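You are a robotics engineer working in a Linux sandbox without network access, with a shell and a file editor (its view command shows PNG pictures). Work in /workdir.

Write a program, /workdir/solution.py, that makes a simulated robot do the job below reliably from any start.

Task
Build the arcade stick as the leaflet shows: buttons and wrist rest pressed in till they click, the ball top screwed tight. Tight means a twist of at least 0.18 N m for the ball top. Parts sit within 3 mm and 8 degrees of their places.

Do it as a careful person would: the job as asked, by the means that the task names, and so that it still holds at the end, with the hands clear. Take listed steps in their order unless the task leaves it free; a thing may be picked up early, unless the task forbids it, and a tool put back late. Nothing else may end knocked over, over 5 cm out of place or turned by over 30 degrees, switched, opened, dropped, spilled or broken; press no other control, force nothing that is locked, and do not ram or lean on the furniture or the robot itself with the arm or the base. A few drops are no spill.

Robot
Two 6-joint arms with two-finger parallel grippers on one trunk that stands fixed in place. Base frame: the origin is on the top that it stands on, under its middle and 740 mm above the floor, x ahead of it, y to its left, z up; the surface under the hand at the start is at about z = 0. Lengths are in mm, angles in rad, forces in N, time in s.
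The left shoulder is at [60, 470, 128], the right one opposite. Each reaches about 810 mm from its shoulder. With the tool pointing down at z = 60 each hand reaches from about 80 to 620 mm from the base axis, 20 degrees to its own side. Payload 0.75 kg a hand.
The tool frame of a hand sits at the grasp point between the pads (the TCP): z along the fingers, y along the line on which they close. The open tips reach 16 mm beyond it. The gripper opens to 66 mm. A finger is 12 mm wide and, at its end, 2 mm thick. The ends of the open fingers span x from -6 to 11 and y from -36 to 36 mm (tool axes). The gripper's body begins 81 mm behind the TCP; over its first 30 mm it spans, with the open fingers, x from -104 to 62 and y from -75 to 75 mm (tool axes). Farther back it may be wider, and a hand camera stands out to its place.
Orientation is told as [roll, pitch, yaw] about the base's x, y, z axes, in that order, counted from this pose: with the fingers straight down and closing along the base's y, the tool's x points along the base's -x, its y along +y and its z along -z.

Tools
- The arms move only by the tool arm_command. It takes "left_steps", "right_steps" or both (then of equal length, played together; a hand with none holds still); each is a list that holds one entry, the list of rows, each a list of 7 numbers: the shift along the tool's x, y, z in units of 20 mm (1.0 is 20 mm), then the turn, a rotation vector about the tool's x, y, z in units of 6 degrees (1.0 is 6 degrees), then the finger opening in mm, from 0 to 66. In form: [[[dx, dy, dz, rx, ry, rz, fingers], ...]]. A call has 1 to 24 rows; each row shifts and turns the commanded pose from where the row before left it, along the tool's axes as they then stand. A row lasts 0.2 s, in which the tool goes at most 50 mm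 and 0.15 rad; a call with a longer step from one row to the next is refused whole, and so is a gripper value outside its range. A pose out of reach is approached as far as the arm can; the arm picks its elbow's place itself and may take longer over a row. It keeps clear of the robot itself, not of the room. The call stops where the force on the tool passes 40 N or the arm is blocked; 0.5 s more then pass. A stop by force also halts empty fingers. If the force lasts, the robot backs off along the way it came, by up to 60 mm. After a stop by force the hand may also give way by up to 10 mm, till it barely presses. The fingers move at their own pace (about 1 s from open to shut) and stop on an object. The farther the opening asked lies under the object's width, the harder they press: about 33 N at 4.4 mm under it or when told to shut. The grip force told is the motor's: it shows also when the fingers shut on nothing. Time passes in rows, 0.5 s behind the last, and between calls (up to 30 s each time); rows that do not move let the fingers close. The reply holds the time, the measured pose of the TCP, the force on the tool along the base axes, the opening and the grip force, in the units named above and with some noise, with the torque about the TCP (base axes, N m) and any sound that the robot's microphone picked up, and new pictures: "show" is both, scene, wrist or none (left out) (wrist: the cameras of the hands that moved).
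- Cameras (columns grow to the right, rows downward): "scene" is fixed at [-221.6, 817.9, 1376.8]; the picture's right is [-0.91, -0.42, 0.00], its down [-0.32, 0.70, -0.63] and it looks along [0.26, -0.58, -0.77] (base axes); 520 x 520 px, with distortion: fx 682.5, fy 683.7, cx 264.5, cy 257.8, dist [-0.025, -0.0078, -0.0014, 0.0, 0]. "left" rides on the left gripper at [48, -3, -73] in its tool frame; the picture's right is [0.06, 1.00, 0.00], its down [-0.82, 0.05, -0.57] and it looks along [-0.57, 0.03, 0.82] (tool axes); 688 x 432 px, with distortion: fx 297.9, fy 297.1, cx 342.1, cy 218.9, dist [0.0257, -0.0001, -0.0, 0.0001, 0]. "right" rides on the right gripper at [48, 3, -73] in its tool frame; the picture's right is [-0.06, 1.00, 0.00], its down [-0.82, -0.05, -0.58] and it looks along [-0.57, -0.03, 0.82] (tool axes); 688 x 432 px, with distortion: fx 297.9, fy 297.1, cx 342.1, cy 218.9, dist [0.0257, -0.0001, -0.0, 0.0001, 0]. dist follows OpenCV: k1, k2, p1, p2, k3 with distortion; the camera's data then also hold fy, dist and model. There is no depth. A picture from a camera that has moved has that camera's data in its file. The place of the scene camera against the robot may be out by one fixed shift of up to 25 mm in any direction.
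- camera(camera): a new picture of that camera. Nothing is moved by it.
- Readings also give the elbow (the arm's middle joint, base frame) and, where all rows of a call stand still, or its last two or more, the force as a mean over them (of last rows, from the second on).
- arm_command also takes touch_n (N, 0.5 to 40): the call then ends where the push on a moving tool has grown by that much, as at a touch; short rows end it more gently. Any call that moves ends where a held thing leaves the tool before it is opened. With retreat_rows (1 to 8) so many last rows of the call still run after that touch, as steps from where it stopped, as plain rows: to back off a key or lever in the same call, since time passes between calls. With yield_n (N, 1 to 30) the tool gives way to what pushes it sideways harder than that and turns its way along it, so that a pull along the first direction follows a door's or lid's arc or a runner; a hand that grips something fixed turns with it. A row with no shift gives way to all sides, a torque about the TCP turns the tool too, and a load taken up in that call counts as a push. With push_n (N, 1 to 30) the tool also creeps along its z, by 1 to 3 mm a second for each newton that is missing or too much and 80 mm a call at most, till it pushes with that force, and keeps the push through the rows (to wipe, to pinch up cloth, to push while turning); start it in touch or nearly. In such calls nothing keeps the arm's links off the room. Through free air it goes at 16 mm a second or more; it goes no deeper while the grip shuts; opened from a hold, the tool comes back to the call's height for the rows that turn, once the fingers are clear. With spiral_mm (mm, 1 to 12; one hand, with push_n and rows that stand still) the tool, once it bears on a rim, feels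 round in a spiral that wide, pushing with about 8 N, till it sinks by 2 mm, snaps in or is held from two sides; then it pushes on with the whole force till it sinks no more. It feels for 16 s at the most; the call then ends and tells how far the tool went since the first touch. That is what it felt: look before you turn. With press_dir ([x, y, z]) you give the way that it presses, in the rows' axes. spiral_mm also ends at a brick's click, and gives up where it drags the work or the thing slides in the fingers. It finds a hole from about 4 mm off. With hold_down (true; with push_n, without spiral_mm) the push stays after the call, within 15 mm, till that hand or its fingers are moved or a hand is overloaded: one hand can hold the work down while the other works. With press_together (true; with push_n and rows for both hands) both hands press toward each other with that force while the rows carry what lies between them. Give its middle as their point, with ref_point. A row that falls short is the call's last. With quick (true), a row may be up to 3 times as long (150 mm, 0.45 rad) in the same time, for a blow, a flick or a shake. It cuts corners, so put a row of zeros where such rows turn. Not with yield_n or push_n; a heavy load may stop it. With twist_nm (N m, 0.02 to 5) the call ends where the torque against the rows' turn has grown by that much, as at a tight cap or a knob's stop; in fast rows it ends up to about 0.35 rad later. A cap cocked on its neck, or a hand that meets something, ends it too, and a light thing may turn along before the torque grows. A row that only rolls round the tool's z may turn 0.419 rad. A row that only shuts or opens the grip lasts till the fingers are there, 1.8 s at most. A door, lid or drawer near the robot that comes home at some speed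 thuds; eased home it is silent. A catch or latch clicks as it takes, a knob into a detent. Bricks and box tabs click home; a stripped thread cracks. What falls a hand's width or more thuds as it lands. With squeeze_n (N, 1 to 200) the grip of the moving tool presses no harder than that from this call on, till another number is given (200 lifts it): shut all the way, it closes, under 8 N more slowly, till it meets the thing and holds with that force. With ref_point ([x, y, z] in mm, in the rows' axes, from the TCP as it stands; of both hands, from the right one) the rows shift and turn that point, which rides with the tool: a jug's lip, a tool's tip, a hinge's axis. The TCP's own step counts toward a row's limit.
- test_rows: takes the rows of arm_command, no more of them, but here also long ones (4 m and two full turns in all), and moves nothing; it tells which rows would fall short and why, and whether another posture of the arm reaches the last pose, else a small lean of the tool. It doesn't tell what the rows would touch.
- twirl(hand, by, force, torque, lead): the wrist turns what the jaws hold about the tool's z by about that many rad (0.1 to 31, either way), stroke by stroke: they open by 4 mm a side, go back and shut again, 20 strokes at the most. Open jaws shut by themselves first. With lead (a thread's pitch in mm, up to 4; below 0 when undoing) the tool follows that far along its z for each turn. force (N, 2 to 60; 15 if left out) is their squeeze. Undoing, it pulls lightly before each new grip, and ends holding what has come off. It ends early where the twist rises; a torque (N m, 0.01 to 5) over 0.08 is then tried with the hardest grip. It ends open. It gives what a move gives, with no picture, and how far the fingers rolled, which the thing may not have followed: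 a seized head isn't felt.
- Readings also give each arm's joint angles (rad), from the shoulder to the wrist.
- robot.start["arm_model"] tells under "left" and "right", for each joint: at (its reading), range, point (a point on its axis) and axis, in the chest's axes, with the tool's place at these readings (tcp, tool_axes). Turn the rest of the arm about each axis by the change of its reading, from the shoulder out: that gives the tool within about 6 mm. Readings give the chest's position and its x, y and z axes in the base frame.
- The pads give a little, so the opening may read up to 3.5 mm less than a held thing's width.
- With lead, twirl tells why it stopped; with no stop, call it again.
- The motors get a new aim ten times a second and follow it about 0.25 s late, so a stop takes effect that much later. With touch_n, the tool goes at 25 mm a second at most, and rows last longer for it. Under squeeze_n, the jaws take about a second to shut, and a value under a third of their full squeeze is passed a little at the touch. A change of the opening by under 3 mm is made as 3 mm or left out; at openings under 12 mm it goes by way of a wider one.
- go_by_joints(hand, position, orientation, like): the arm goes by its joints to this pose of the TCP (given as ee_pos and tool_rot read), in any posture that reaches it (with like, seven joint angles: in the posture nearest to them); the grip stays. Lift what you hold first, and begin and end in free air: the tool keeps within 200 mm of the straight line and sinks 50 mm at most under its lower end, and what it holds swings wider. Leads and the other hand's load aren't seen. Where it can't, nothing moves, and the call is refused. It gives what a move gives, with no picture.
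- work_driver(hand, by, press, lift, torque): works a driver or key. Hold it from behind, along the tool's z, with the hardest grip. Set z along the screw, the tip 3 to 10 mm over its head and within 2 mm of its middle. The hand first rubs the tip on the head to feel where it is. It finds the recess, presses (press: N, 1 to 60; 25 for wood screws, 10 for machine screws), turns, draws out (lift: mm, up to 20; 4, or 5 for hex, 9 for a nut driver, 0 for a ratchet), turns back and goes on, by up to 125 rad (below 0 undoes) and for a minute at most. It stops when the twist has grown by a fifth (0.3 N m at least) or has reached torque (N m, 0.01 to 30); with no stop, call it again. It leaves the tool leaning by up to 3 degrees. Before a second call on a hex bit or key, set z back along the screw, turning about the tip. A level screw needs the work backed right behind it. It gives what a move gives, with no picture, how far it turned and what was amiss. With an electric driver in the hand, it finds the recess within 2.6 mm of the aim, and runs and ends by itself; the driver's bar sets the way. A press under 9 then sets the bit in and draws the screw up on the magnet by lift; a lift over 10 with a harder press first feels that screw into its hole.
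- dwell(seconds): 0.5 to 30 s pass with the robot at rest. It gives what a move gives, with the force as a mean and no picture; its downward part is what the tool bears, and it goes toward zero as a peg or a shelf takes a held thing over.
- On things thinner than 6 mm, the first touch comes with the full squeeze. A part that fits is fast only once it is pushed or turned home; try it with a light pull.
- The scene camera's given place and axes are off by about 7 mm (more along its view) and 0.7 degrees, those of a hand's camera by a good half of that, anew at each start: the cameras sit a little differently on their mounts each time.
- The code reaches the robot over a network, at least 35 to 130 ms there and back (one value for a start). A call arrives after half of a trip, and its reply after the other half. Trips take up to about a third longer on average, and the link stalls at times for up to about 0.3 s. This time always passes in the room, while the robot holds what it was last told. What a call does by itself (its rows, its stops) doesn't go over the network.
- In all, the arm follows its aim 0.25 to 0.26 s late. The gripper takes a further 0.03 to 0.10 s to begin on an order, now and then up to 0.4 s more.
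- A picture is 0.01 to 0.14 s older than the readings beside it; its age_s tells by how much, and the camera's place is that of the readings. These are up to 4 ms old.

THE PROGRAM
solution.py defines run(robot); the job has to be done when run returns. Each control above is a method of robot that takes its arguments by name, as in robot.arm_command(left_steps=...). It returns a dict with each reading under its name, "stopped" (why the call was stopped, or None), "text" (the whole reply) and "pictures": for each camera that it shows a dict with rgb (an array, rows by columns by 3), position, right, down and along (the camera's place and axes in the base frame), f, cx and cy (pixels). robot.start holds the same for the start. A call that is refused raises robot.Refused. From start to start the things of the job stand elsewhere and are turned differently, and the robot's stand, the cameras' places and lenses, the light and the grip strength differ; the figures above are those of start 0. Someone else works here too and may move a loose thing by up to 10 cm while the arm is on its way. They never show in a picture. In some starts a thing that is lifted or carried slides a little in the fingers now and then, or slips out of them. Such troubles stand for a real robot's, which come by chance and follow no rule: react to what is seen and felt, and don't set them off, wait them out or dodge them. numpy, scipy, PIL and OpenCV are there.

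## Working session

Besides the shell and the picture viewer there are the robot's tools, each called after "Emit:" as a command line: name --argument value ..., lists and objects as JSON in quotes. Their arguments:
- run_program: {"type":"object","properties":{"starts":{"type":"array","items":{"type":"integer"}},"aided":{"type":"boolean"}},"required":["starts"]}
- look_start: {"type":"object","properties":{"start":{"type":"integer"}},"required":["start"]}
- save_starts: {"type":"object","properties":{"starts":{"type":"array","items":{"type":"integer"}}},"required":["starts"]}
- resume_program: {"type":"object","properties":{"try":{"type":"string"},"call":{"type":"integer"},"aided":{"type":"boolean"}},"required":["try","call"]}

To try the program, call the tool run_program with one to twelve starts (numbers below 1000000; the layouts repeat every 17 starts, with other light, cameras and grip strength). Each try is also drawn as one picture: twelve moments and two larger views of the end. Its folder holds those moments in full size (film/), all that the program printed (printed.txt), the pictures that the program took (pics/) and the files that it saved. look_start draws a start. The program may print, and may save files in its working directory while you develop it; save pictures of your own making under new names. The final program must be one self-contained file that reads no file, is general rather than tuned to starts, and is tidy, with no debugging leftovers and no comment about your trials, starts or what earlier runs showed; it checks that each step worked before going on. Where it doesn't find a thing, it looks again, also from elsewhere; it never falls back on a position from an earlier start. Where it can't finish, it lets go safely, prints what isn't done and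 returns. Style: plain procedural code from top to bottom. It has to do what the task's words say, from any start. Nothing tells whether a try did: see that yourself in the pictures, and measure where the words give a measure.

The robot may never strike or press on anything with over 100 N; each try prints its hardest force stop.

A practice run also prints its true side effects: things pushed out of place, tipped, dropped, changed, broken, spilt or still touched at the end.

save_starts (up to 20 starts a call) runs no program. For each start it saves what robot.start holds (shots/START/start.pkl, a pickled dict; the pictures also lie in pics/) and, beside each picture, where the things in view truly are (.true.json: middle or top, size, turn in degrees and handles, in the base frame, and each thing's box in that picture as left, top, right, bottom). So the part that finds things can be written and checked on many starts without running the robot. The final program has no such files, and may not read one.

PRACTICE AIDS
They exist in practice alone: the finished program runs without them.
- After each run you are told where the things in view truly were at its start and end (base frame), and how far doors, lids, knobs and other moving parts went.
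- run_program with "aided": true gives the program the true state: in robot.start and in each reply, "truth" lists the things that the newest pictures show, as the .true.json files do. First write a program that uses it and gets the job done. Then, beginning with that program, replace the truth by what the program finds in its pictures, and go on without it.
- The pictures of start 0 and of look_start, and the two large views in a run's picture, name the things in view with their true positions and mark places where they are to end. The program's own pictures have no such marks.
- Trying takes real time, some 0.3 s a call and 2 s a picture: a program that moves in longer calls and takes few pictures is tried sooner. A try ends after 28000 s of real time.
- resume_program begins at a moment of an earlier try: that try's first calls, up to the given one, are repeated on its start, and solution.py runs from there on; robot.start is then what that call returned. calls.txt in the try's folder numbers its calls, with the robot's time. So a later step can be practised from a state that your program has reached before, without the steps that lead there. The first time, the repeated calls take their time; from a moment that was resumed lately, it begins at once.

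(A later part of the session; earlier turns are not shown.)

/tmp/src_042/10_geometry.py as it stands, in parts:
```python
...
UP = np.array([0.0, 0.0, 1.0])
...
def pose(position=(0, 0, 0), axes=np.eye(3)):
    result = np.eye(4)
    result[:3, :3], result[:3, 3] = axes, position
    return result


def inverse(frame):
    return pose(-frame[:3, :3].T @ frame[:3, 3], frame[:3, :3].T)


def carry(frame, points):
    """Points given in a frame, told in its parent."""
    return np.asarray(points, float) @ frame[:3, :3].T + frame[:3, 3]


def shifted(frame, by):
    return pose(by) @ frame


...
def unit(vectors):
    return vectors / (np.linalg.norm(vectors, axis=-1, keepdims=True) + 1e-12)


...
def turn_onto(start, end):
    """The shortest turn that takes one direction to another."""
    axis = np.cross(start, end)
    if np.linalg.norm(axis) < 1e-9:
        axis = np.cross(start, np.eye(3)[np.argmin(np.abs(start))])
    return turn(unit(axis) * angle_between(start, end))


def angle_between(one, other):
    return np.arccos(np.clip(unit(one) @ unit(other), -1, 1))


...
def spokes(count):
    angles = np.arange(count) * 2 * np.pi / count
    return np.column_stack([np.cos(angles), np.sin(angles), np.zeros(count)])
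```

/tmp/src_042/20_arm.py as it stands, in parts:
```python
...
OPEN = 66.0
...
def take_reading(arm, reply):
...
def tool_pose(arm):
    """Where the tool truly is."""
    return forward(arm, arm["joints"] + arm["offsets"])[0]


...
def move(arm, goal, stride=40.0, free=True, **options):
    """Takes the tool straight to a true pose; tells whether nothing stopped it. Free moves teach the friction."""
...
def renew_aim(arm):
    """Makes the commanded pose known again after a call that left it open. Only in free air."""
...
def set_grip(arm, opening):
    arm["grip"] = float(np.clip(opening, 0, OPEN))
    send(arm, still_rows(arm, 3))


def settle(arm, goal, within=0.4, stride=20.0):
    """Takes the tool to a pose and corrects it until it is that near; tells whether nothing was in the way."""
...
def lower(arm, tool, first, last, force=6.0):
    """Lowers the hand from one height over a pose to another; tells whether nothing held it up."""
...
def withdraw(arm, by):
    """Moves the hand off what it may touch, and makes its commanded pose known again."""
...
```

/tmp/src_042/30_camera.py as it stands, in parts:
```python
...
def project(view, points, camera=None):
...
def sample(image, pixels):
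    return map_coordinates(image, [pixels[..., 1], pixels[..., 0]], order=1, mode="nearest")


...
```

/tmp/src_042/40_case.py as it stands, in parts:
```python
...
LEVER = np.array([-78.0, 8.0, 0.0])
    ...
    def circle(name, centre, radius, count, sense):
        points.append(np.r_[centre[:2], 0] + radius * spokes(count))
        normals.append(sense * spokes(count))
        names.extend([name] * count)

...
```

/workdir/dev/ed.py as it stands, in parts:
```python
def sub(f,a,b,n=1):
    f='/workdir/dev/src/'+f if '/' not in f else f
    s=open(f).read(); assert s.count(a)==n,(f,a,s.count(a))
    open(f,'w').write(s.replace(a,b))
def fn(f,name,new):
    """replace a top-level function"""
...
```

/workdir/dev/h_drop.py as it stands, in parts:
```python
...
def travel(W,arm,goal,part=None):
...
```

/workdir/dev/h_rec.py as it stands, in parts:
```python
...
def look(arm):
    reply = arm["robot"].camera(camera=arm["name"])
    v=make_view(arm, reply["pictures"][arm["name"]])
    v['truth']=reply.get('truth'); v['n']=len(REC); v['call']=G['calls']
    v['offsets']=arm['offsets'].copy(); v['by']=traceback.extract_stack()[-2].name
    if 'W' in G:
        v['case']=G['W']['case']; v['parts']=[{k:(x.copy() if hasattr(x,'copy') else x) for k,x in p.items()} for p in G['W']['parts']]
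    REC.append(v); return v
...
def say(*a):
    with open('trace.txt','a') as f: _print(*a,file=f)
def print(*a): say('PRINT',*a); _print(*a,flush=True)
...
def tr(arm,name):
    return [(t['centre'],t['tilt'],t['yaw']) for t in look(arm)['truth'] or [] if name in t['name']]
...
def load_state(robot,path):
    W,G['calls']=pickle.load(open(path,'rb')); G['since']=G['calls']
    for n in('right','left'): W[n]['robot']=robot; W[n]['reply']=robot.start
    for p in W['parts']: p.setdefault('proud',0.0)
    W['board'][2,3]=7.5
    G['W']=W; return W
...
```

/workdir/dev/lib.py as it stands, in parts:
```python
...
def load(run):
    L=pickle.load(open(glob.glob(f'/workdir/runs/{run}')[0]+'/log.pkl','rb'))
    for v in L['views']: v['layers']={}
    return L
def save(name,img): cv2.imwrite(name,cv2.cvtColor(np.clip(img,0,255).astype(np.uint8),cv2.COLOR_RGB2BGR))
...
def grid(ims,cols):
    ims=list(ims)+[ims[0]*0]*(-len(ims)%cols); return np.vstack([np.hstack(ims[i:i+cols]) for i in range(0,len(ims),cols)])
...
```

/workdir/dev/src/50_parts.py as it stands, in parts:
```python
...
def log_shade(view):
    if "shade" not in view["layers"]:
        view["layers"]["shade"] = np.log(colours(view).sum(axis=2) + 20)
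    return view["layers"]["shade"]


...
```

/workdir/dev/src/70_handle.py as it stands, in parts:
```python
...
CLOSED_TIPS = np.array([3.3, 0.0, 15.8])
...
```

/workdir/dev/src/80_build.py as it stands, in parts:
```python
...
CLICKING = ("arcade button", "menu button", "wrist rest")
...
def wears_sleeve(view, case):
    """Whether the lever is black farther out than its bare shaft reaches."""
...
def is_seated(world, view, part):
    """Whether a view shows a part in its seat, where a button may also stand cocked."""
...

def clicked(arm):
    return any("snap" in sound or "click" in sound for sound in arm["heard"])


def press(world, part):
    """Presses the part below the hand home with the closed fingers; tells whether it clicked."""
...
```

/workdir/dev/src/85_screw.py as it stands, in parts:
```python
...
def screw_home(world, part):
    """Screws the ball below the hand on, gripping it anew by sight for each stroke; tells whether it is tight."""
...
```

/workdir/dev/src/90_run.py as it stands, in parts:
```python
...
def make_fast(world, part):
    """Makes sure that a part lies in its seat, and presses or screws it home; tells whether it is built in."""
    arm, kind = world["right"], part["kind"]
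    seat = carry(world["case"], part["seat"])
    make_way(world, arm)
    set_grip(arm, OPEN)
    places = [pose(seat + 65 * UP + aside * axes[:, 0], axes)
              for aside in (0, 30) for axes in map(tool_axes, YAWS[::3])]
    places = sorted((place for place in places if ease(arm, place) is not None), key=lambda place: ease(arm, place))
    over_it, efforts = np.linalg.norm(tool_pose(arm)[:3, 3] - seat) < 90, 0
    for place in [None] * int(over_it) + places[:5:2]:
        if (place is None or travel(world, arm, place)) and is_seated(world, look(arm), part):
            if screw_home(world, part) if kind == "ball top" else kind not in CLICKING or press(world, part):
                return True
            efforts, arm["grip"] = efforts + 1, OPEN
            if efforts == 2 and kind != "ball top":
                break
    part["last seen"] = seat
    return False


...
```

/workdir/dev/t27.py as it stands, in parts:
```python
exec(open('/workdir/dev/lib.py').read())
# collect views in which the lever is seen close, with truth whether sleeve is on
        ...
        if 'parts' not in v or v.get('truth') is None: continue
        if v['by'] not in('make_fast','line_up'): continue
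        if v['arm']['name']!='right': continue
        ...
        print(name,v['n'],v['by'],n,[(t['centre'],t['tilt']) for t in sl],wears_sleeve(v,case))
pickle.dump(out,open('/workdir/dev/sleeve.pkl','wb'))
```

```bash
cd /workdir; cat > dev/t28.py <<'P'
exec(open('/workdir/dev/lib.py').read())
D=pickle.load(open('/workdir/dev/sleeve.pkl','rb'))
def crop(d,size=150):
    v=d['view']; v['layers']={}
    lever=d['case']@pose(LEVER); c=project(v,carry(lever,18*UP))[0]; half=45;k=size/2/half
    M=np.array([[k,0,size/2-k*c[0]],[0,k,size/2-k*c[1]]]); im=cv2.warpAffine(v['picture']['rgb'],M,(size,size),flags=cv2.INTER_CUBIC)
    side = np.cross(UP, unit(carry(inverse(lever), v["camera"][:3, 3]) * (1, 1, 0)))
    for s in(1,-1):
        for h in (20,24):
            q=project(v,carry(lever,5.5*s*side+h*UP))[0]; cv2.circle(im,tuple(np.round(M@[*q,1]).astype(int).tolist()),1,(255,0,255),-1)
    cv2.putText(im,f"{d['run'][-3:]} {d['n']}",(2,12),0,0.4,(255,255,0),1)
    return im
pos=[d for d in D if d['by']=='make_fast' and d['built']==9 and d['sl'][0]['centre'][2]==63]
neg=[d for d in D if d['built']==9 and d['sl'][0]['centre'][2]!=63]
print(len(pos),len(neg))
save('/workdir/pics/sl_pos.png',grid([crop(d) for d in pos],8))
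save('/workdir/pics/sl_neg.png',grid([crop(d) for d in neg],8))
P
python3 dev/t28.py
```

```text
25 30
```

View /workdir/pics/sl_pos.png

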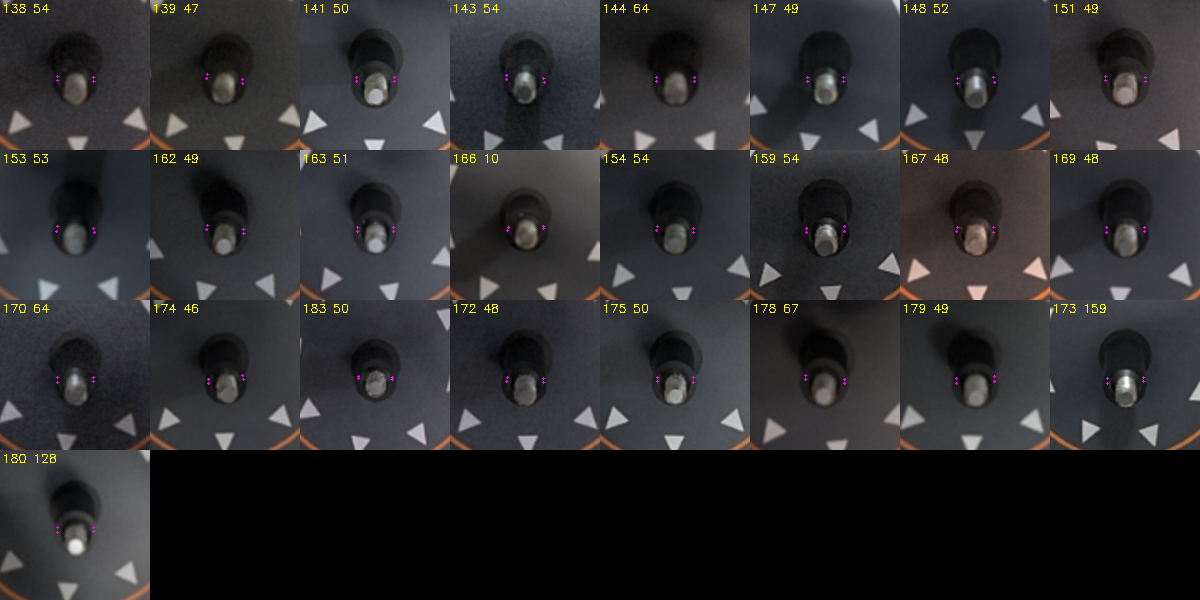

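View /workdir/pics/sl_neg.png

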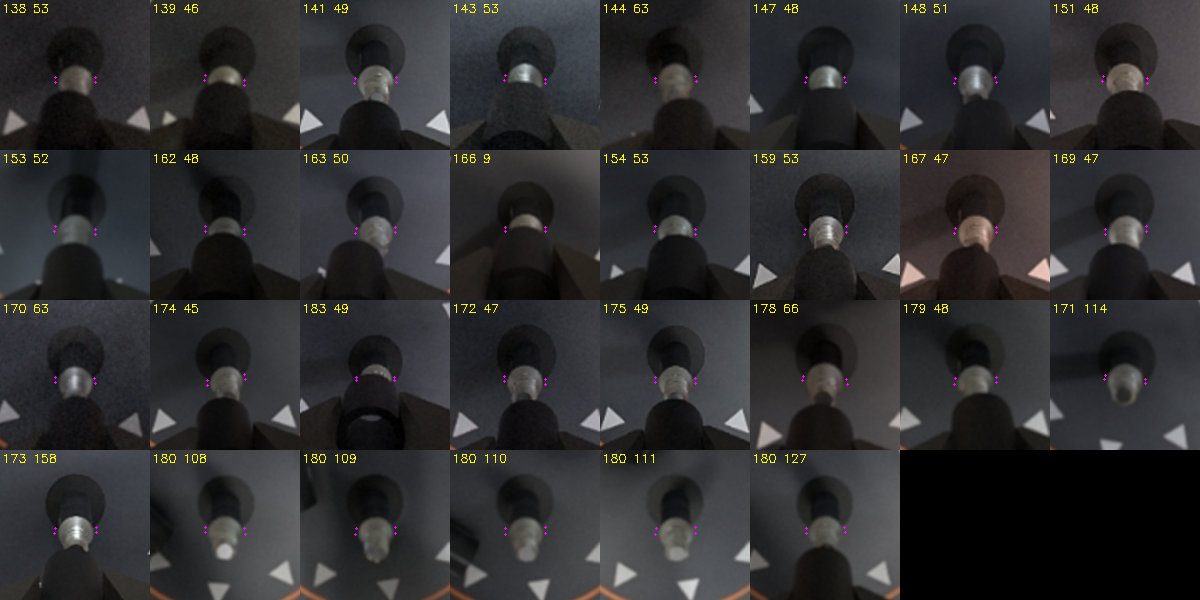

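```bash
cd /workdir; cat > dev/t29.py <<'P'
exec(open('/workdir/dev/lib.py').read())
np.set_printoptions(precision=2,suppress=True,linewidth=200)
D=pickle.load(open('/workdir/dev/sleeve.pkl','rb'))
pos=[d for d in D if d['by']=='make_fast' and d['built']==9 and d['sl'][0]['centre'][2]==63]
neg=[d for d in D if d['built']==9 and d['sl'][0]['centre'][2]!=63]
for name,S in(('pos',pos),('neg',neg)):
    print(name)
    for d in S:
        v=d['view']; v['layers']={}
        lever=d['case']@pose(LEVER); shade=log_shade(v)
        eye=carry(inverse(lever), v["camera"][:3, 3]); front=unit(eye*(1,1,0))
        ways=spokes(24)[spokes(24)@front>0.6]
        top=np.median(sample(shade, project(v, carry(lever, 19*spokes(24)))))
        pr=np.array([np.median(sample(shade,project(v,carry(lever,4.5*ways+h*UP))))-top for h in range(12,28,2)])
        print(d['run'][-3:],d['n'],round(np.degrees(angle_between(eye-20*UP,UP))),pr)
P
python3 dev/t29.py
```

```text
pos
138 54 16 [-0.8  -0.77 -0.74 -0.62 -0.57 -0.56 -0.56 -0.63]
139 47 16 [-0.84 -0.85 -0.84 -0.76 -0.69 -0.65 -0.61 -0.55]
141 50 16 [-1.15 -1.13 -1.04 -0.89 -0.51 -0.34 -0.34 -0.4 ]
143 54 14 [-0.6  -0.58 -0.54 -0.47 -0.49 -0.48 -0.44 -0.42]
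144 64 15 [-1.17 -1.15 -1.12 -1.19 -1.18 -1.12 -1.05 -0.94]
147 49 17 [-0.68 -0.68 -0.67 -0.68 -0.73 -0.72 -0.62 -0.42]
148 52 21 [-0.68 -0.66 -0.66 -0.67 -0.67 -0.6  -0.25 -0.05]
151 49 14 [-0.99 -0.91 -0.72 -0.49 -0.43 -0.44 -0.48 -0.57]
153 53 17 [-1.15 -1.13 -1.14 -1.14 -1.15 -1.07 -0.94 -0.91]
162 49 17 [-1.44 -1.42 -1.22 -0.84 -0.53 -0.46 -0.59 -0.76]
163 51 17 [-0.89 -0.86 -0.71 -0.53 -0.37 -0.34 -0.37 -0.51]
166 10 12 [-0.5  -0.42 -0.36 -0.33 -0.33 -0.35 -0.36 -0.31]
154 54 16 [-0.97 -0.92 -0.84 -0.78 -0.76 -0.73 -0.71 -0.65]
159 54 18 [-0.8  -0.78 -0.75 -0.76 -0.85 -0.86 -0.78 -0.36]
167 48 17 [-0.91 -0.93 -0.9  -0.84 -0.76 -0.69 -0.63 -0.42]
169 48 17 [-0.91 -0.89 -0.87 -0.82 -0.71 -0.63 -0.58 -0.4 ]
170 64 18 [-0.63 -0.61 -0.61 -0.57 -0.49 -0.44 -0.39 -0.28]
174 46 17 [-1.02 -1.04 -0.99 -0.84 -0.66 -0.59 -0.54 -0.43]
183 50 11 [-0.67 -0.6  -0.51 -0.45 -0.43 -0.44 -0.51 -0.63]
172 48 18 [-1.1  -1.07 -1.   -0.91 -0.8  -0.82 -0.74 -0.55]
175 50 17 [-1.22 -1.21 -1.03 -0.75 -0.47 -0.4  -0.42 -0.45]
178 67 16 [-1.38 -1.17 -0.73 -0.47 -0.34 -0.31 -0.41 -0.57]
179 49 18 [-1.39 -1.38 -1.33 -1.17 -0.84 -0.54 -0.44 -0.56]
173 159 20 [-0.65 -0.64 -0.63 -0.64 -0.62 -0.61 -0.47 -0.09]
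180 128 18 [-1.25 -1.21 -0.98 -0.61 -0.3  -0.25 -0.37 -0.6 ]
neg
138 53 18 [-0.68 -0.7  -0.71 -0.65 -0.59 -0.31  0.16  0.48]
139 46 19 [-0.59 -0.62 -0.62 -0.58 -0.54 -0.29  0.31  0.64]
141 49 18 [-0.79 -0.79 -0.8  -0.78 -0.75 -0.61 -0.03  0.32]
143 53 16 [-0.65 -0.61 -0.57 -0.56 -0.51 -0.24  0.25  0.49]
144 63 16 [-1.15 -0.99 -0.86 -0.77 -0.66 -0.19  0.29  0.55]
147 48 19 [-0.53 -0.52 -0.52 -0.5  -0.48 -0.2   0.44  0.82]
148 51 19 [-0.41 -0.42 -0.44 -0.42 -0.38 -0.16  0.39  0.65]
151 48 16 [-0.77 -0.71 -0.71 -0.72 -0.72 -0.48  0.01  0.43]
153 52 18 [-0.83 -0.86 -0.89 -0.84 -0.7  -0.27  0.23  0.51]
162 48 21 [-1.03 -1.05 -1.07 -1.03 -0.9  -0.7  -0.04  0.32]
163 50 19 [-0.74 -0.75 -0.75 -0.74 -0.72 -0.47  0.17  0.5 ]
166 9 15 [-0.6  -0.54 -0.49 -0.46 -0.42 -0.15  0.34  0.63]
154 53 18 [-0.57 -0.56 -0.57 -0.55 -0.53 -0.36  0.26  0.66]
159 53 19 [-0.48 -0.52 -0.54 -0.49 -0.45 -0.36  0.28  0.64]
167 47 18 [-0.59 -0.59 -0.6  -0.59 -0.53 -0.41  0.08  0.53]
169 47 19 [-0.6  -0.61 -0.64 -0.62 -0.58 -0.44  0.15  0.56]
170 63 19 [-0.48 -0.46 -0.45 -0.43 -0.41 -0.29  0.13  0.5 ]
174 45 19 [-0.65 -0.65 -0.64 -0.64 -0.62 -0.48  0.03  0.48]
183 49 13 [-0.79 -0.73 -0.66 -0.6  -0.55 -0.31  0.12  0.41]
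172 47 18 [-0.79 -0.8  -0.8  -0.81 -0.81 -0.59 -0.11  0.35]
175 49 19 [-0.89 -0.92 -0.94 -0.96 -0.93 -0.71 -0.01  0.33]
178 66 16 [-1.   -1.03 -0.98 -0.94 -0.85 -0.4   0.24  0.59]
179 48 19 [-0.97 -1.   -1.01 -0.98 -0.89 -0.55  0.08  0.51]
171 114 15 [-0.93 -0.87 -0.83 -0.81 -0.71 -0.39  0.04  0.31]
173 158 19 [-0.44 -0.45 -0.48 -0.48 -0.44 -0.35  0.2   0.66]
180 108 21 [-0.9  -0.94 -0.96 -0.92 -0.88 -0.59 -0.06  0.23]
180 109 22 [-0.68 -0.74 -0.78 -0.73 -0.63 -0.32  0.28  0.58]
180 110 22 [-0.65 -0.7  -0.76 -0.73 -0.66 -0.45  0.15  0.53]
180 111 22 [-1.02 -1.04 -1.08 -1.03 -0.95 -0.73 -0.15  0.19]
180 127 20 [-0.84 -0.86 -0.82 -0.79 -0.69 -0.39  0.1   0.36]
```

```bash
cd /workdir; cat > dev/t29.py <<'P'
exec(open('/workdir/dev/lib.py').read())
np.set_printoptions(precision=2,suppress=True,linewidth=200)
D=pickle.load(open('/workdir/dev/sleeve.pkl','rb'))
pos=[d for d in D if d['by']=='make_fast' and d['built']==9 and d['sl'][0]['centre'][2]==63]
neg=[d for d in D if d['built']==9 and d['sl'][0]['centre'][2]!=63]
def feat(d,r,h,lo,hi):
    v=d['view']
    lever=d['case']@pose(LEVER); shade=log_shade(v)
    eye=carry(inverse(lever), v["camera"][:3, 3]); front=unit(eye*(1,1,0))
    c=spokes(36)@front
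    ways=spokes(36)[(c>lo)&(c<hi)]
    top=np.median(sample(shade, project(v, carry(lever, 19*spokes(24)))))
    return np.mean(sample(shade,project(v,carry(lever,r*ways+h*UP))))-top
for d in D: d['view']['layers']={}
res=[]
for r,h,(lo,hi) in product((3.5,4,4.5,5,5.5),(23,25,27,29,31),((0.6,2),(0.0,2),(-0.3,2),(0,0.8),(-0.3,0.5))):
    P=np.array([feat(d,r,h,lo,hi) for d in pos]); N=np.array([feat(d,r,h,lo,hi) for d in neg if d['run'][-3:] not in('166','183')])
    res.append((N.min()-P.max(),r,h,lo,hi,P.max(),N.min(),P.mean(),N.mean()))
for x in sorted(res)[::-1][:15]: print(np.array(x))
P
python3 dev/t29.py
```

```text
[ 0.49  4.   25.    0.    0.8  -0.28  0.21 -0.6   0.48]
[ 0.48  3.5  23.    0.    0.8  -0.24  0.24 -0.53  0.53]
[ 0.44  4.   23.    0.    0.8  -0.32  0.12 -0.6   0.41]
[ 0.43  4.   25.   -0.3   2.   -0.2   0.23 -0.56  0.48]
[ 0.42  3.5  25.    0.    0.8  -0.17  0.25 -0.46  0.53]
[ 0.41  4.   27.    0.    0.8  -0.23  0.18 -0.6   0.47]
[ 0.41  4.5  27.   -0.3   2.   -0.24  0.17 -0.53  0.38]
[ 0.4   4.   27.   -0.3   2.   -0.2   0.2  -0.52  0.46]
[ 0.39  5.   29.    0.    2.   -0.23  0.16 -0.52  0.34]
[ 0.39  4.5  27.    0.    2.   -0.18  0.21 -0.53  0.44]
[ 0.39  4.   27.    0.    2.   -0.14  0.24 -0.51  0.51]
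[ 0.39  4.5  25.   -0.3   2.   -0.28  0.11 -0.56  0.3 ]
[ 0.38  4.   25.    0.    2.   -0.14  0.24 -0.54  0.51]
[ 0.38  5.   31.    0.    2.   -0.23  0.15 -0.49  0.34]
[ 0.38  4.5  29.    0.    2.   -0.18  0.2  -0.5   0.43]
```

```bash
cd /workdir; cat > /tmp/e.py <<'P'
exec(open('/workdir/dev/ed.py').read())
fn('80_build.py','wears_sleeve','''def wears_sleeve(view, case):
    """Whether the bright steel collar below the lever's stud is covered, and so darker than the case."""
    lever, shade = case @ pose(LEVER), log_shade(view)
    ways = spokes(36)[spokes(36) @ unit(carry(inverse(lever), view["camera"][:3, 3]) * (1, 1, 0)) > -0.3]
    collar, top = (sample(shade, project(view, carry(lever, ring))) for ring in (4 * ways + 25 * UP, 19 * spokes(24)))
    return collar.mean() < np.median(top)
''')
P
cat dev/ed.py; python3 /tmp/e.py; grep -n "== 10" -A45 runs/048_start173/trace.txt | cut -c1-200; cat dev/src/20_arm.py
```

```text
def sub(f,a,b,n=1):
    f='/workdir/dev/src/'+f if '/' not in f else f
    s=open(f).read(); assert s.count(a)==n,(f,a,s.count(a))
    open(f,'w').write(s.replace(a,b))
def fn(f,name,new):
    """replace a top-level function"""
    import re
    f='/workdir/dev/src/'+f; s=open(f).read(); i=s.index('\ndef '+name+'(')+1
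    m=re.search(r'\n\n\n(?=\S)|\n*\Z',s[i:]); j=i+m.start()
    if new: s=s[:i]+new.strip('\n')+s[j:]
    else: s=s[:i]+s[j:].lstrip('\n')
    open(f,'w').write(s)
287:== 10 dust disc call 817 t1211 [ 316.9 -376.5   18.2]z[0.0, 0.0, 1.0]
288- 817/v159 plan_grasp right [ 0.  0. 15.] 57.95
289- 819/v160 look_closely [ 313.9 -371.9   27.4]z[0.0, 0.0, 1.0]
290- 819/v160 pick False w65.9 None
291- 819/v160 plan_grasp right [ 0.  0. 15.] 57.95
292- 821/v161 look_closely [ 313.3 -371.9   27.4]z[0.0, 0.0, 1.0]
293- 827/v161 pick True w36.2 [ 4.   0.  10.3]z[-0.0, 0.0, -1.0]
294-DROP end [317.8 -66.9 111.3]
295-TRUTH [([317.0, -70.0, 74.0], 46)]
296-PRINT The dust disc slipped out of the fingers.
297- 833/v162 install True
298- 835/v163 see_case [0.2 0.3 0.2] [0.3 0.5 0.2]
299- 835/v163 is_seated False
300- 837/v164 see_case [0.2 0.1 0.3] [0.3 0.5 0.2]
301- 837/v164 is_seated False
302- 839/v165 see_case [-0.1  0.5  0.1] [0.2 0.5 0.1]
303- 839/v165 is_seated False
304- 841/v166 see_case [0.1 0.1 0. ] [0.3 0.5 0.2]
305- 841/v166 is_seated False
306- 841/v166 make_fast False
307- 845/v168 follow_case True
308- 867/v178 follow_case True
309- 885/v186 follow_case False
310- 907/v196 follow_case True
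311- 923/v203 follow_case True
312- 945/v213 follow_case True
313- 965/v221 follow_case True
314-GAVE UP dust disc the dust disc was not found
315-== 11 ball top call 971 t1454 [ 430.1 -195.3   15.8]z[0.0, 0.0, 1.0]
316- 971/v221 plan_grasp right [0. 0. 0.] 54.27
317- 973/v222 find_hole 0.00 None
318- 973/v222 look_closely [ 431.4 -194.9   14.7]z[0.0, 0.0, 1.0]
319- 978/v222 pick True w32.7 [-0.6  0.   5. ]z[0.0, -0.0, -1.0]
320-DROP start [ 431.5 -196.5   50.2]
321-TRUTH []
322-PRINT The ball top slipped out of the fingers.
323- 984/v223 inspect_ball False None
324- 984/v223 install False
325- 990/v225 follow_case True
326- 1012/v235 follow_case True
327- 1012/v235 search [ 430.9 -196.9   15.3]z[0.0, 0.0, 1.0]
328- 1012/v235 plan_grasp right [0. 0. 0.] 54.27
329- 1014/v236 find_hole 0.00 None
330- 1014/v236 look_closely [ 431.8 -196.7   14.5]z[0.0, 0.0, 1.0]
331- 1020/v236 pick True w32.7 [1.  0.  6.3]z[0.0, 0.0, -1.0]
332- 1024/v237 measure_hold [1.7 0.1 5.3]z[0.0, 0.0, -1.0]
# ---------------------------------------------------------------- arms

JOINTS = [0, 1, 3, 4, 5, 6]
LINK, WRIST = 303.0, 200.0
REACH = 584.0
TRAVEL_HEIGHT = 150.0
OPEN = 66.0
# How far the command must lead each joint to move it down (row 0) and up (row 1) its range,
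# and what each metre of reach adds to that.
LEAD = np.array([[-1.5, 4, -13, -2, -3, -3], [1.5, 5, -1.5, 2, 1, 2.5]]) / 1000
LEAD_BY_REACH = np.array([[0, -74, 0, 0, 0, 0], [0, -22, 0, 0, 0, 0]]) / 1000
# How far from its goal each joint is left rather than turned back. The other joints make up for it,
# weighing the tool's misses against the squares of their own turns.
PLAY = np.array([1, 4, 4, 1, 1, 4]) / 1000
WEIGHTS, DAMPING = np.array([1, 1, 0.4, 40, 40, 20]), 900.0


def make_arm(robot, name):
    start = robot.start
    model, picture = start["arm_model"][name], start["pictures"][name]
    chest = np.array(start["chest position"], float)
    arm = {
        "robot": robot, "name": name, "grip": OPEN, "heard": [], "adrift": True, "lens": picture,
        "offsets": np.zeros(6), "gains": np.ones(3), "elbow limit": 505.0 if name == "right" else 540.0,
        "axes": unit(np.array(model["axis"], float)[JOINTS]),
        "points": np.array(model["point"], float)[JOINTS] + chest,
        "at": np.array(model["at"], float)[JOINTS],
        "range": np.array(model["range"], float)[JOINTS],
        "home": pose(model["tcp"] + chest, square(model["tool_axes"])),
        "lead": LEAD.copy(),
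    }
    take_reading(arm, start)
    camera = pose(picture["position"], square([picture["right"], picture["down"], picture["along"]]))
    arm["given_mount"] = arm["mount"] = inverse(arm["read"]) @ camera
    arm["aim"] = arm["joints"] + leads(arm, arm["joints"]).mean(axis=0)
    return arm


def forward(arm, joints):
    """The tool's pose at these joint angles, and its Jacobian."""
    frame, axes, points = np.eye(4), np.empty((6, 3)), np.empty((6, 3))
    for i, (axis, point) in enumerate(zip(arm["axes"], arm["points"])):
        axes[i], points[i] = frame[:3, :3] @ axis, carry(frame, point)
        spin = turn(axis * (joints[i] - arm["at"][i]))
        frame = frame @ pose(point - spin @ point, spin)
    frame = frame @ arm["home"]
    return frame, np.vstack([np.cross(axes, frame[:3, 3] - points).T, axes.T])


def solve_joints(arm, goal, joints):
    joints = np.array(joints, float)
    for _ in range(25):
        frame, jacobian = forward(arm, joints)
        miss = np.r_[goal[:3, 3] - frame[:3, 3], turn_vector(goal[:3, :3] @ frame[:3, :3].T)]
        step = np.linalg.lstsq(jacobian, miss, rcond=None)[0]
        joints += step * min(1.0, 0.5 / (np.abs(step).max() + 1e-12))
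        if np.abs(step).max() < 1e-5:
            return joints
    return None


def wrist_reach(arm, frame):
    """The way from the shoulder to the wrist."""
    return frame[:3, 3] - WRIST * frame[:3, 2] - arm["points"][1]


def elbow_room(arm, frame):
    """How much farther the elbow, which folds back as the hand comes near, may go toward the wall."""
    reach = wrist_reach(arm, frame)
    rise = np.arctan2(reach[2], np.hypot(*reach[:2])) + np.arccos(min(np.linalg.norm(reach) / (2 * LINK), 1))
    return arm["elbow limit"] - abs(arm["points"][1][1] + LINK * np.cos(rise) * unit(reach[:2])[1])


def posture(arm, goal):
    """The joint readings that put the tool truly at a pose, or None where it is out of reach."""
    reach = wrist_reach(arm, goal)
    if np.linalg.norm(reach) > REACH or np.hypot(*reach[:2]) < 100 or elbow_room(arm, goal) < 0:
        return None
    side = arm["axes"][0][2]
    heading = np.arctan2(reach[1], reach[0])
    yaw = np.arctan2(-goal[0, 1], goal[1, 1])
    joints = solve_joints(arm, goal, [side * heading, 0.2, 1.5, 0.0, 1.4, side * wrapped(heading - yaw)])
    if joints is None:
        return None
    joints = wrapped(joints - arm["offsets"])
    inside = (joints > arm["range"][:, 0] + 0.15) & (joints < arm["range"][:, 1] - 0.15)
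    return joints if inside.all() and joints[4] > 0.2 and abs(joints[3]) < 1.7 else None


def take_reading(arm, reply):
    name = arm["name"]
    roll, pitch, yaw = reply[name + "_tool_rot"]
    arm["read"] = pose(reply[name + "_ee_pos"], tool_axes(yaw, pitch, roll))
    rough = np.array(reply[name + "_joint angles"], float)[JOINTS]
    fine = solve_joints(arm, arm["read"], rough)
    arm["joints"] = fine if fine is not None and np.abs(fine - rough).max() < 0.02 else rough
    arm["width"] = reply[name + "_width"]
    arm["force"] = np.array(reply.get(name + "_mean force", reply[name + "_wrist_force"]), float)
    arm["twist"] = -arm["read"][:3, 2] @ reply[name + "_ft_torque"]
    arm["reply"] = reply
    arm["heard"] += [line for line in reply.get("text", "").splitlines() if line.startswith("heard")]


def tool_pose(arm):
    """Where the tool truly is."""
    return forward(arm, arm["joints"] + arm["offsets"])[0]


def off_by(arm, goal):
    return np.linalg.norm((tool_pose(arm) - goal)[:3, 3] * WEIGHTS[:3])


def rows_along(frames, grip):
    rows = []
    for before, after in zip(frames, frames[1:]):
        step = inverse(before) @ after
        rows.append([*step[:3, 3] / 20, *np.degrees(turn_vector(step[:3, :3])) / 6, grip])
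    return [[float(value) for value in row] for row in rows]


def path_between(arm, start, end, stride):
    """Poses from one set of joint angles to another: straight but for the elbow's sake, never round a joint's stop."""
    first, last = forward(arm, start)[0][:3, 3], forward(arm, end)[0][:3, 3]
    count = int(max(1, np.ceil(np.linalg.norm(last - first) / stride)))
    while True:
        frames = [pose(first + share * (last - first), forward(arm, start + share * (end - start))[0][:3, :3])
                  for share in np.linspace(0, 1, count + 1)]
        least = min(0.0, elbow_room(arm, frames[0]), elbow_room(arm, frames[-1])) - 2
        for frame in frames:
            while elbow_room(arm, frame) < least and np.linalg.norm(wrist_reach(arm, frame)) < REACH - 100:
                frame[:2, 3] += 3 * unit(wrist_reach(arm, frame)[:2])
        steps = [np.linalg.norm((a - b)[:3, 3]) for a, b in zip(frames, frames[1:])]
        turns = [np.linalg.norm(turn_vector(a[:3, :3].T @ b[:3, :3])) for a, b in zip(frames, frames[1:])]
        if max(turns) < 0.14 and max(steps) < 48:
            return frames
        count = max(count + 1, int(count * max(turns) / 0.14))


def send(arm, rows, **options):
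    """Plays rows; tells whether they all ran."""
    for first in range(0, len(rows), 24):
        reply = arm["robot"].arm_command(**{arm["name"] + "_steps": [rows[first:first + 24]]}, **options)
        take_reading(arm, reply)
        if reply["stopped"] or "approached as far as" in reply["text"]:
            arm["aim"], arm["adrift"] = arm["joints"].copy(), True
            return False
    return True


def still_rows(arm, count):
    return [[0.0] * 6 + [float(arm["grip"])] for _ in range(count)]


def leads(arm, joints):
    return arm["lead"] + LEAD_BY_REACH * np.hypot(*wrist_reach(arm, forward(arm, joints)[0])[:2]) / 1000


def aim_for(arm, goal, free):
    """The joint command that brings the tool to rest at a goal against the joints' friction."""
    gap, lead, (down, up) = goal - arm["joints"], arm["aim"] - arm["joints"], leads(arm, goal)
    stays = (np.abs(gap) < PLAY) & (gap * (lead - (down + up) / 2) < 0)
    if not stays.all():
        jacobian = forward(arm, goal + arm["offsets"])[1] * WEIGHTS[:, None]
        others, miss = jacobian[:, ~stays], jacobian[:, stays] @ gap[stays]
        gap[~stays] += np.linalg.solve(others.T @ others + DAMPING * np.eye(others.shape[1]), others.T @ miss)
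    # A joint that sticks just short of its goal is urged harder.
    urged = free & (np.abs(gap) < 0.012)
    going = np.where(gap > 0, np.where(urged, np.maximum(lead, up), up), np.where(urged, np.minimum(lead, down), down))
    resting = np.clip(lead, 0.8 * down + 0.2 * up, 0.2 * down + 0.8 * up) if free else lead
    return arm["joints"] + np.where(stays | (np.abs(gap) < 0.0006), resting, gap + going)


def move(arm, goal, stride=40.0, free=True, **options):
    """Takes the tool straight to a true pose; tells whether nothing stopped it. Free moves teach the friction."""
    joints = posture(arm, goal)
    if joints is None:
        return False
    before, aim = arm["joints"], aim_for(arm, joints, free)
    rows = rows_along(path_between(arm, arm["aim"], aim, stride), arm["grip"])
    arm["aim"] = aim
    if not send(arm, rows + still_rows(arm, 1), **options):
        return False
    moved = arm["joints"] - before
    if free and not arm["adrift"] and np.abs(moved).max() < 0.3:
        error = np.clip(aim - arm["joints"] - leads(arm, joints), -0.008, 0.008)
        error *= np.array([moved < -0.004, moved > 0.004])
        arm["lead"] += 0.08 * (error.sum(axis=0) + error / 2)
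    return True


def renew_aim(arm):
    """Makes the commanded pose known again after a call that left it open. Only in free air."""
    aim = arm["joints"] + leads(arm, arm["joints"]).mean(axis=0)
    frame = forward(arm, aim)[0]
    angles = Rotation.from_matrix(frame[:3, :3] @ TOOL_DOWN).as_euler("xyz")
    try:
        take_reading(arm, arm["robot"].go_by_joints(
            hand=arm["name"], position=frame[:3, 3].tolist(), orientation=angles.tolist(),
            like=np.insert(aim, 2, 0.0).tolist()))
    except arm["robot"].Refused:
        return
    arm["aim"], arm["adrift"] = aim, False


def set_grip(arm, opening):
    arm["grip"] = float(np.clip(opening, 0, OPEN))
    send(arm, still_rows(arm, 3))


def settle(arm, goal, within=0.4, stride=20.0):
    """Takes the tool to a pose and corrects it until it is that near; tells whether nothing was in the way."""
    for attempt in range(7):
        if not move(arm, goal, stride) or np.linalg.norm(arm["force"]) > 20:
            return False
        if off_by(arm, goal) < within * (1 + attempt / 4):
            return True
    return off_by(arm, goal) < 3


def lower(arm, tool, first, last, force=6.0):
    """Lowers the hand from one height over a pose to another; tells whether nothing held it up."""
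    for height in np.linspace(first, last, int(np.ceil((first - last) / 2.5)) + 1):
        goal = shifted(tool, height * UP)
        if not move(arm, goal, 3):
            return False
        lag, push = tool_pose(arm)[2, 3] - goal[2, 3], arm["force"][2]
        if push > force or lag > (1.5 if push > 4.5 else 3.5):
            return False
    return True


def push_along(arm, steps, **options):
    """Keeps the hand pushing straight down while it takes these steps along its x and y."""
    rows = [[x / 20, y / 20, 0.0, 0.0, 0.0, 0.0, arm["grip"]] for x, y in steps]
    send(arm, rows, press_dir=(-tool_pose(arm)[2, :3]).tolist(), **options)
    arm["aim"], arm["adrift"] = arm["joints"].copy(), True


def withdraw(arm, by):
    """Moves the hand off what it may touch, and makes its commanded pose known again."""
    for share in (1.0, 0.6, 0.3):
        if posture(arm, shifted(tool_pose(arm), share * by)) is not None:
            move(arm, shifted(tool_pose(arm), share * by), 8.0)
            break
    if arm["adrift"]:
        renew_aim(arm)
```

```bash
cd /workdir; cat dev/src/10_geometry.py dev/src/55_room.py; sed -n 268,292p dev/src/50_parts.py
```

```text
"""Builds the arcade stick as its leaflet shows.

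The arms' readings are degrees off, so both arms are first calibrated against the case with their
hand cameras. Each part is then found, taken, measured in the fingers, set in its place and checked.
Lengths are in mm and angles in rad. Poses are 4 x 4 matrices in the base frame unless named otherwise.
"""
from itertools import product

import cv2
import numpy as np
from scipy.ndimage import map_coordinates
from scipy.optimize import least_squares
from scipy.spatial.transform import Rotation

UP = np.array([0.0, 0.0, 1.0])
TOOL_DOWN = np.diag([-1.0, 1.0, -1.0])


class Unfinished(Exception):
    """A step of the job that cannot be done."""


# ---------------------------------------------------------------- geometry

def turn(vector):
    return cv2.Rodrigues(np.asarray(vector, float))[0]


def turn_vector(matrix):
    return Rotation.from_matrix(matrix).as_rotvec()


def pose(position=(0, 0, 0), axes=np.eye(3)):
    result = np.eye(4)
    result[:3, :3], result[:3, 3] = axes, position
    return result


def inverse(frame):
    return pose(-frame[:3, :3].T @ frame[:3, 3], frame[:3, :3].T)


def carry(frame, points):
    """Points given in a frame, told in its parent."""
    return np.asarray(points, float) @ frame[:3, :3].T + frame[:3, 3]


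def shifted(frame, by):
    return pose(by) @ frame


def nudged(frame, change):
    """The frame shifted by change[:3] and turned about its origin by change[3:] degrees."""
    return pose(frame[:3, 3] + change[:3], turn(np.radians(change[3:])) @ frame[:3, :3])


def flat_pose(x, y, z, yaw):
    return pose((x, y, z), turn(UP * yaw))


def yaw_of(frame):
    return np.arctan2(frame[1, 0], frame[0, 0])


def tool_axes(yaw, pitch=0.0, roll=0.0):
    return Rotation.from_euler("xyz", [roll, pitch, yaw]).as_matrix() @ TOOL_DOWN


def unit(vectors):
    return vectors / (np.linalg.norm(vectors, axis=-1, keepdims=True) + 1e-12)


def square(columns):
    left, _, right = np.linalg.svd(np.column_stack(columns))
    return left @ right


def turn_onto(start, end):
    """The shortest turn that takes one direction to another."""
    axis = np.cross(start, end)
    if np.linalg.norm(axis) < 1e-9:
        axis = np.cross(start, np.eye(3)[np.argmin(np.abs(start))])
    return turn(unit(axis) * angle_between(start, end))


def angle_between(one, other):
    return np.arccos(np.clip(unit(one) @ unit(other), -1, 1))


def wrapped(angle):
    return (angle + np.pi) % (2 * np.pi) - np.pi


def spokes(count):
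    angles = np.arange(count) * 2 * np.pi / count
    return np.column_stack([np.cos(angles), np.sin(angles), np.zeros(count)])


# ---------------------------------------------------------------- room for the hands

LEAFLET_HALF, LEAFLET_DEPTH, LEAFLET_HEIGHT = 210.0, 195.0, 265.0
MARGINS = (0, 1, 2, 3, 5, 8)
WAYPOINTS = {"right": (290, -230, 100), "left": (290, 150, 100)}


def map_clutter(views, case):
    """A height map of what is not part of the job, and how far to the right the wall stands."""
    wood, paper, known = np.zeros((3, *MAP_SHAPE), np.float32)
    for view in views:
        image, clear = level_map(view, colours(view), 0.0)
        red, green, blue = image.transpose(2, 0, 1) + 2
        clear &= np.linalg.norm(MAP_SPOTS - view["camera"][:3, 3], axis=2) < 2.3 * view["camera"][2, 3]
        wood += clear & (blue < 0.73 * red) & (blue > 0.45 * red) & (green > 0.8 * red) & (green > 50)
        paper += clear & (blue > 0.74 * red) & (green > 0.88 * red) & (green > 90)
        known += clear
    other = (wood < 0.3 * known) | (known == 0)
    other &= ~(np.abs(carry(inverse(case), MAP_SPOTS)[..., :2]) < CASE_HALF + 25).all(axis=2)
    other = cv2.medianBlur(other.astype(np.uint8), 11)
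    for operation, size in ((cv2.MORPH_OPEN, 19), (cv2.MORPH_CLOSE, 31)):
        other = cv2.morphologyEx(other, operation, np.ones((size, size), np.uint8))
    heights = other * np.clip(cv2.distanceTransform(other, cv2.DIST_L2, 5) * MAP_CELL * 5 - 90, 20, 120)

    def foot(along, across):
        beyond = np.maximum(np.abs(along - 25) - 25, np.abs(across) - LEAFLET_HALF)
        return [1.0 * (beyond < 0), 1.0 * (beyond > 0) * (beyond < 15) * (along < 30) - (beyond < 0)]

    score, leaflet = best_placement([paper / (known + 0.1), wood / (known + 0.1)], foot, 235, range(-40, 41))
    if score > 800:
        along, across, _ = carry(inverse(leaflet), MAP_SPOTS).transpose(2, 0, 1)
        under = (along > 0) & (along < LEAFLET_DEPTH) & (np.abs(across) < LEAFLET_HALF + 3)
        heights[(along > -90) & (along < LEAFLET_DEPTH) & (np.abs(across) < LEAFLET_HALF + 90) & (paper > 0)] = 0
        heights[(along > -90) & (along < 0) & (np.abs(across) < LEAFLET_HALF + 40)] = 0
        heights = np.where(under, np.minimum(2 * along + 8, LEAFLET_HEIGHT), heights)
    strip = (np.abs(MAP_SPOTS[0, :, 0] - 330) < 110)
    bare = wood[:, strip].sum(axis=1) > 0.5 * known[:, strip].sum(axis=1)
    wall = max(-MAP_SPOTS[np.argmax(np.convolve(bare, np.ones(5), "valid") == 5), 0, 1], 590.0)
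    # The robot's post leans back from its foot.
    xs, ys = MAP_SPOTS[..., 0], MAP_SPOTS[..., 1]
    heights[np.hypot(xs, ys) < 46] = 120
    heights[((xs < 15) & (np.abs(ys) < 25)) | (ys < 5 - wall)] = 600
    return heights, wall


def map_heights(world, without=None):
    """Height maps of all things but one part, widened by each of the margins."""
    heights = world["clutter"].copy()

    def add(frame, corners, top):
        cells = (carry(frame, corners)[:, :2] - MAP_CORNER) / MAP_CELL
        patch = cv2.fillConvexPoly(np.zeros(MAP_SHAPE, np.uint8), cv2.convexHull(np.round(16 * cells).astype(np.int32)), 1, shift=4)
        heights[patch > 0] = np.maximum(heights[patch > 0], top)

    add(world["case"], BOX_CORNERS, CASE_TOP)
    add(world["case"], LEVER + 4 * spokes(8), CASE_TOP + SHAFT_HEIGHT)
    add(world["board"], np.sign(BOX_CORNERS) * BOARD_HALF, 2 * BOARD_HALF[2])
    for peg in (-1, 1):
        add(world["board"], 5 * spokes(8) + (peg * PEG_SPACING, 0, 0), PEG_TOP)
    for part in world["parts"]:
        frame = world["case"] @ pose(part["seat"]) if part["built"] else part["frame"]
        if part is not without and frame is not None:
            points = carry(frame, CLOUDS[part["kind"]])
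            for top in np.unique(np.ceil(points[:, 2] / 4) * 4)[-3:]:
                add(pose(), points[points[:, 2] > top - 4], min(top, points[:, 2].max()))
    return [cv2.dilate(heights, cv2.getStructuringElement(cv2.MORPH_ELLIPSE, (2 * cells + 1,) * 2)) for cells in MARGINS]


def hand_points(opening):
    """Points on the hand's hull in the tool frame."""
    points = []
    for back, side, along, out in product((0, 6, 12, 20, 28, 38, 50, 65, 80), (1, -1), (0, 0.5, 1), (0, 1)):
        points.append(((1 - along) * (-1.5 - 0.36 * back) + along * (8.1 + 0.25 * back),
                       side * (opening / 2 + (2.7 + 0.4 * back if out else 0.1 * back)), 15.8 - back))
    for xs, ys, zs in (((-60, -30, 0, 31, 62), (-75, -50, -25, 0, 25, 50, 75), (-81, -111)),
                       ((-104, -82), (-50, -25, 0, 25, 50), (-95, -130)), ((40, 66), (-22, 0, 22), (-62,)),
                       ((-55, 55), (-45, 45), (-150, -200, -240))):
        points += product(xs, ys, zs)
    return np.array(points, float)


def clearance(heights, points):
    """How far the lowest of these points lies above a height map."""
    cells = np.clip(np.round((points[:, :2] - MAP_CORNER) / MAP_CELL).astype(int), 0, np.array(MAP_SHAPE[::-1]) - 1)
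    return (points[:, 2] - heights[cells[:, 1], cells[:, 0]]).min()


def room_for(maps, points):
    """How many of the margins fit between these points and the things on the table."""
    return sum(clearance(heights, points) > 0 for heights in maps)


def lifted(arm, frame, height):
    """A pose raised to a height, and drawn in or out as far as the arm's reach needs."""
    reach = wrist_reach(arm, frame) * (1, 1, 0)
    inward = unit(reach) * np.sign(340 - np.linalg.norm(reach))
    for back in range(0, 160, 8):
        goal = shifted(frame, max(height - frame[2, 3], 0) * UP + back * inward)
        if posture(arm, goal) is not None:
            return goal
    return None


def way_is_free(arm, heights, points, start, end):
    joints = [posture(arm, frame) + arm["offsets"] for frame in (start, end)]
    for frame in path_between(arm, *joints, 15.0):
        wrist = wrist_reach(arm, frame)
        if (clearance(heights, carry(frame, points)) < 10
                or np.linalg.norm(wrist) > REACH + 10 or np.hypot(*wrist[:2]) < 90):
            return False
    return True


def travel(world, arm, goal, part=None):
    """Takes the hand, with the part that it holds, up, across and down to a pose, no higher than it must."""
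    maps, points, start = map_heights(world, part), hand_points(max(arm["width"], arm["grip"])), tool_pose(arm)
    if part is not None:
        points = np.vstack([points, carry(part["hold"], hull(part["kind"]))])
    if posture(arm, goal) is None or clearance(maps[0], carry(goal, points)) <= 0:
        return False
    waypoint = pose(WAYPOINTS[arm["name"]], tool_axes(0.0))
    # Where the start or the goal is too tight for a wide margin at the sides, the hand goes higher instead.
    for heights, via, height in product((maps[-2], maps[0] + 30), ([], [waypoint]),
                                        range(int(min(start[2, 3], goal[2, 3])), 340, 15)):
        stops = [lifted(arm, frame, height) for frame in [start, *via, goal]]
        if (all(stop is not None for stop in stops)
                and all(way_is_free(arm, heights, points, *leg) for leg in zip(stops, stops[1:]))):
            for stop in stops + [goal]:
                if not np.allclose(stop, start, atol=0.01) and not move(arm, stop, 20.0 if stop is goal else 35.0):
                    withdraw(arm, 30 * UP)
                    return False
                start = stop
            return True
    return False


def floors_under(world, part, frame):
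    """The heights that a part at about this pose may stand on: a seat, a peg, another thing or the table."""
    spot, foot, floors = frame[:3, 3], carry(frame, CLOUDS[part["kind"]])[:, 2].min(), [0.0]
    for seat in open_seats(world, part):
        if np.linalg.norm(seat[:2, 3] - spot[:2]) < 5:
            return [carry(seat, CLOUDS[part["kind"]])[:, 2].min()]
    rest = world["rest"]
    bases = [(world["board"], BOARD_HALF, 10), (shifted(world["case"], -CASE_TOP / 2 * UP), CASE_BOX, 4),
             (world["case"] @ pose(rest["seat"]) if rest["built"] else rest["frame"], REST_HALF, 4)]
    for base, half, doubt in bases[:2 if part["kind"] == "wrist rest" else 3]:
        if base is not None and beyond_edge(base, half, spot) < doubt:
            floors = floors * int(beyond_edge(base, half, spot) > -doubt) + [base[2, 3] + half[2]]
    return floors + [PEG_SHOULDER] * int(part["kind"] == "dust disc" and abs(foot - PEG_SHOULDER) < 15)


def guesses(world, views, part, upset):
    """Poses that a part might have at the patches of its colour: upright, or upset."""
    kind, tried = part["kind"], []
    axes = [UP] + upset * {"sleeve": [*spokes(12)[:6]], "ball top": [], "dust disc": []}.get(kind, [-UP, *spokes(12) + 0.12 * UP])
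    floors = (0.0, 2 * REST_HALF[2], CASE_TOP) + (PEG_SHOULDER,) * (kind == "dust disc")
    for view, floor in product(views, floors):
        for pixel, axis in product(blobs(world, view, part), axes):
            height = lying(kind, UP, floor, axis)[2, 3]
            spot = at_height(view, pixel, height)[0]
            frame = lying(kind, spot, floor, axis)
```

```bash
cd /workdir; cat > /tmp/e.py <<'P'
exec(open('/workdir/dev/ed.py').read())
sub('80_build.py','''def clicked(arm):''','''def level_disc(world):
    """Strokes down a dust disc that may hang askew on the lever, with a finger on each side of the sleeve."""
    arm = world["right"]
    axes = turn_onto(tool_pose(arm)[:3, 2], -UP) @ tool_pose(arm)[:3, :3]
    tool, arm["grip"] = pose(carry(world["case"], LEVER) - axes @ CLOSED_TIPS, axes), 24.0
    if move(arm, shifted(tool, 50 * UP), 15) and settle(arm, shifted(tool, 45 * UP), 0.8):
        lower(arm, tool, 42.5, 15.0)
    withdraw(arm, 35 * UP)
    set_grip(arm, OPEN)


def clicked(arm):''')
sub('90_run.py','''        if (place is None or travel(world, arm, place)) and is_seated(world, look(arm), part):
            if screw_home(world, part) if kind == "ball top" else kind not in CLICKING or press(world, part):
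                return True
            efforts, arm["grip"] = efforts + 1, OPEN
            if efforts == 2 and kind != "ball top":
                break
''','''        if place is not None and not travel(world, arm, place):
            continue
        if is_seated(world, look(arm), part):
            if screw_home(world, part) if kind == "ball top" else kind not in CLICKING or press(world, part):
                return True
            efforts, arm["grip"] = efforts + 1, OPEN
            if efforts == 2 and kind != "ball top":
                break
        elif kind == "dust disc":
            level_disc(world)
''')
P
python3 /tmp/e.py; cat > dev/h_x.py <<'P'
def experiment(robot):
    W=load_state(robot,'/workdir/runs/048_start173/state10.pkl')
    a=W['right']; take_reading(a,robot.start); renew_aim(a)
    p=W['parts'][10]; p['hold']=None; p['frame']=None
    say(tr(a,'disc'))
    r=make_fast(W,p)
    say(r,tr(a,'disc'))
P
dev/build.sh dev/h_rec.py dev/h_x.py; sed -n 828,840p runs/048_start173/calls.txt | cut -c1-150
```

```text
828 1227.1 s arm_command
829 1229.7 s arm_command
830 1231.1 s arm_command
831 1232.7 s arm_command
832 1232.8 s camera
833 1234.6 s arm_command
834 1236.2 s arm_command
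835 1236.3 s camera
836 1237.5 s arm_command
837 1237.6 s camera
838 1239.8 s arm_command
839 1239.9 s camera
840 1243.3 s arm_command
```

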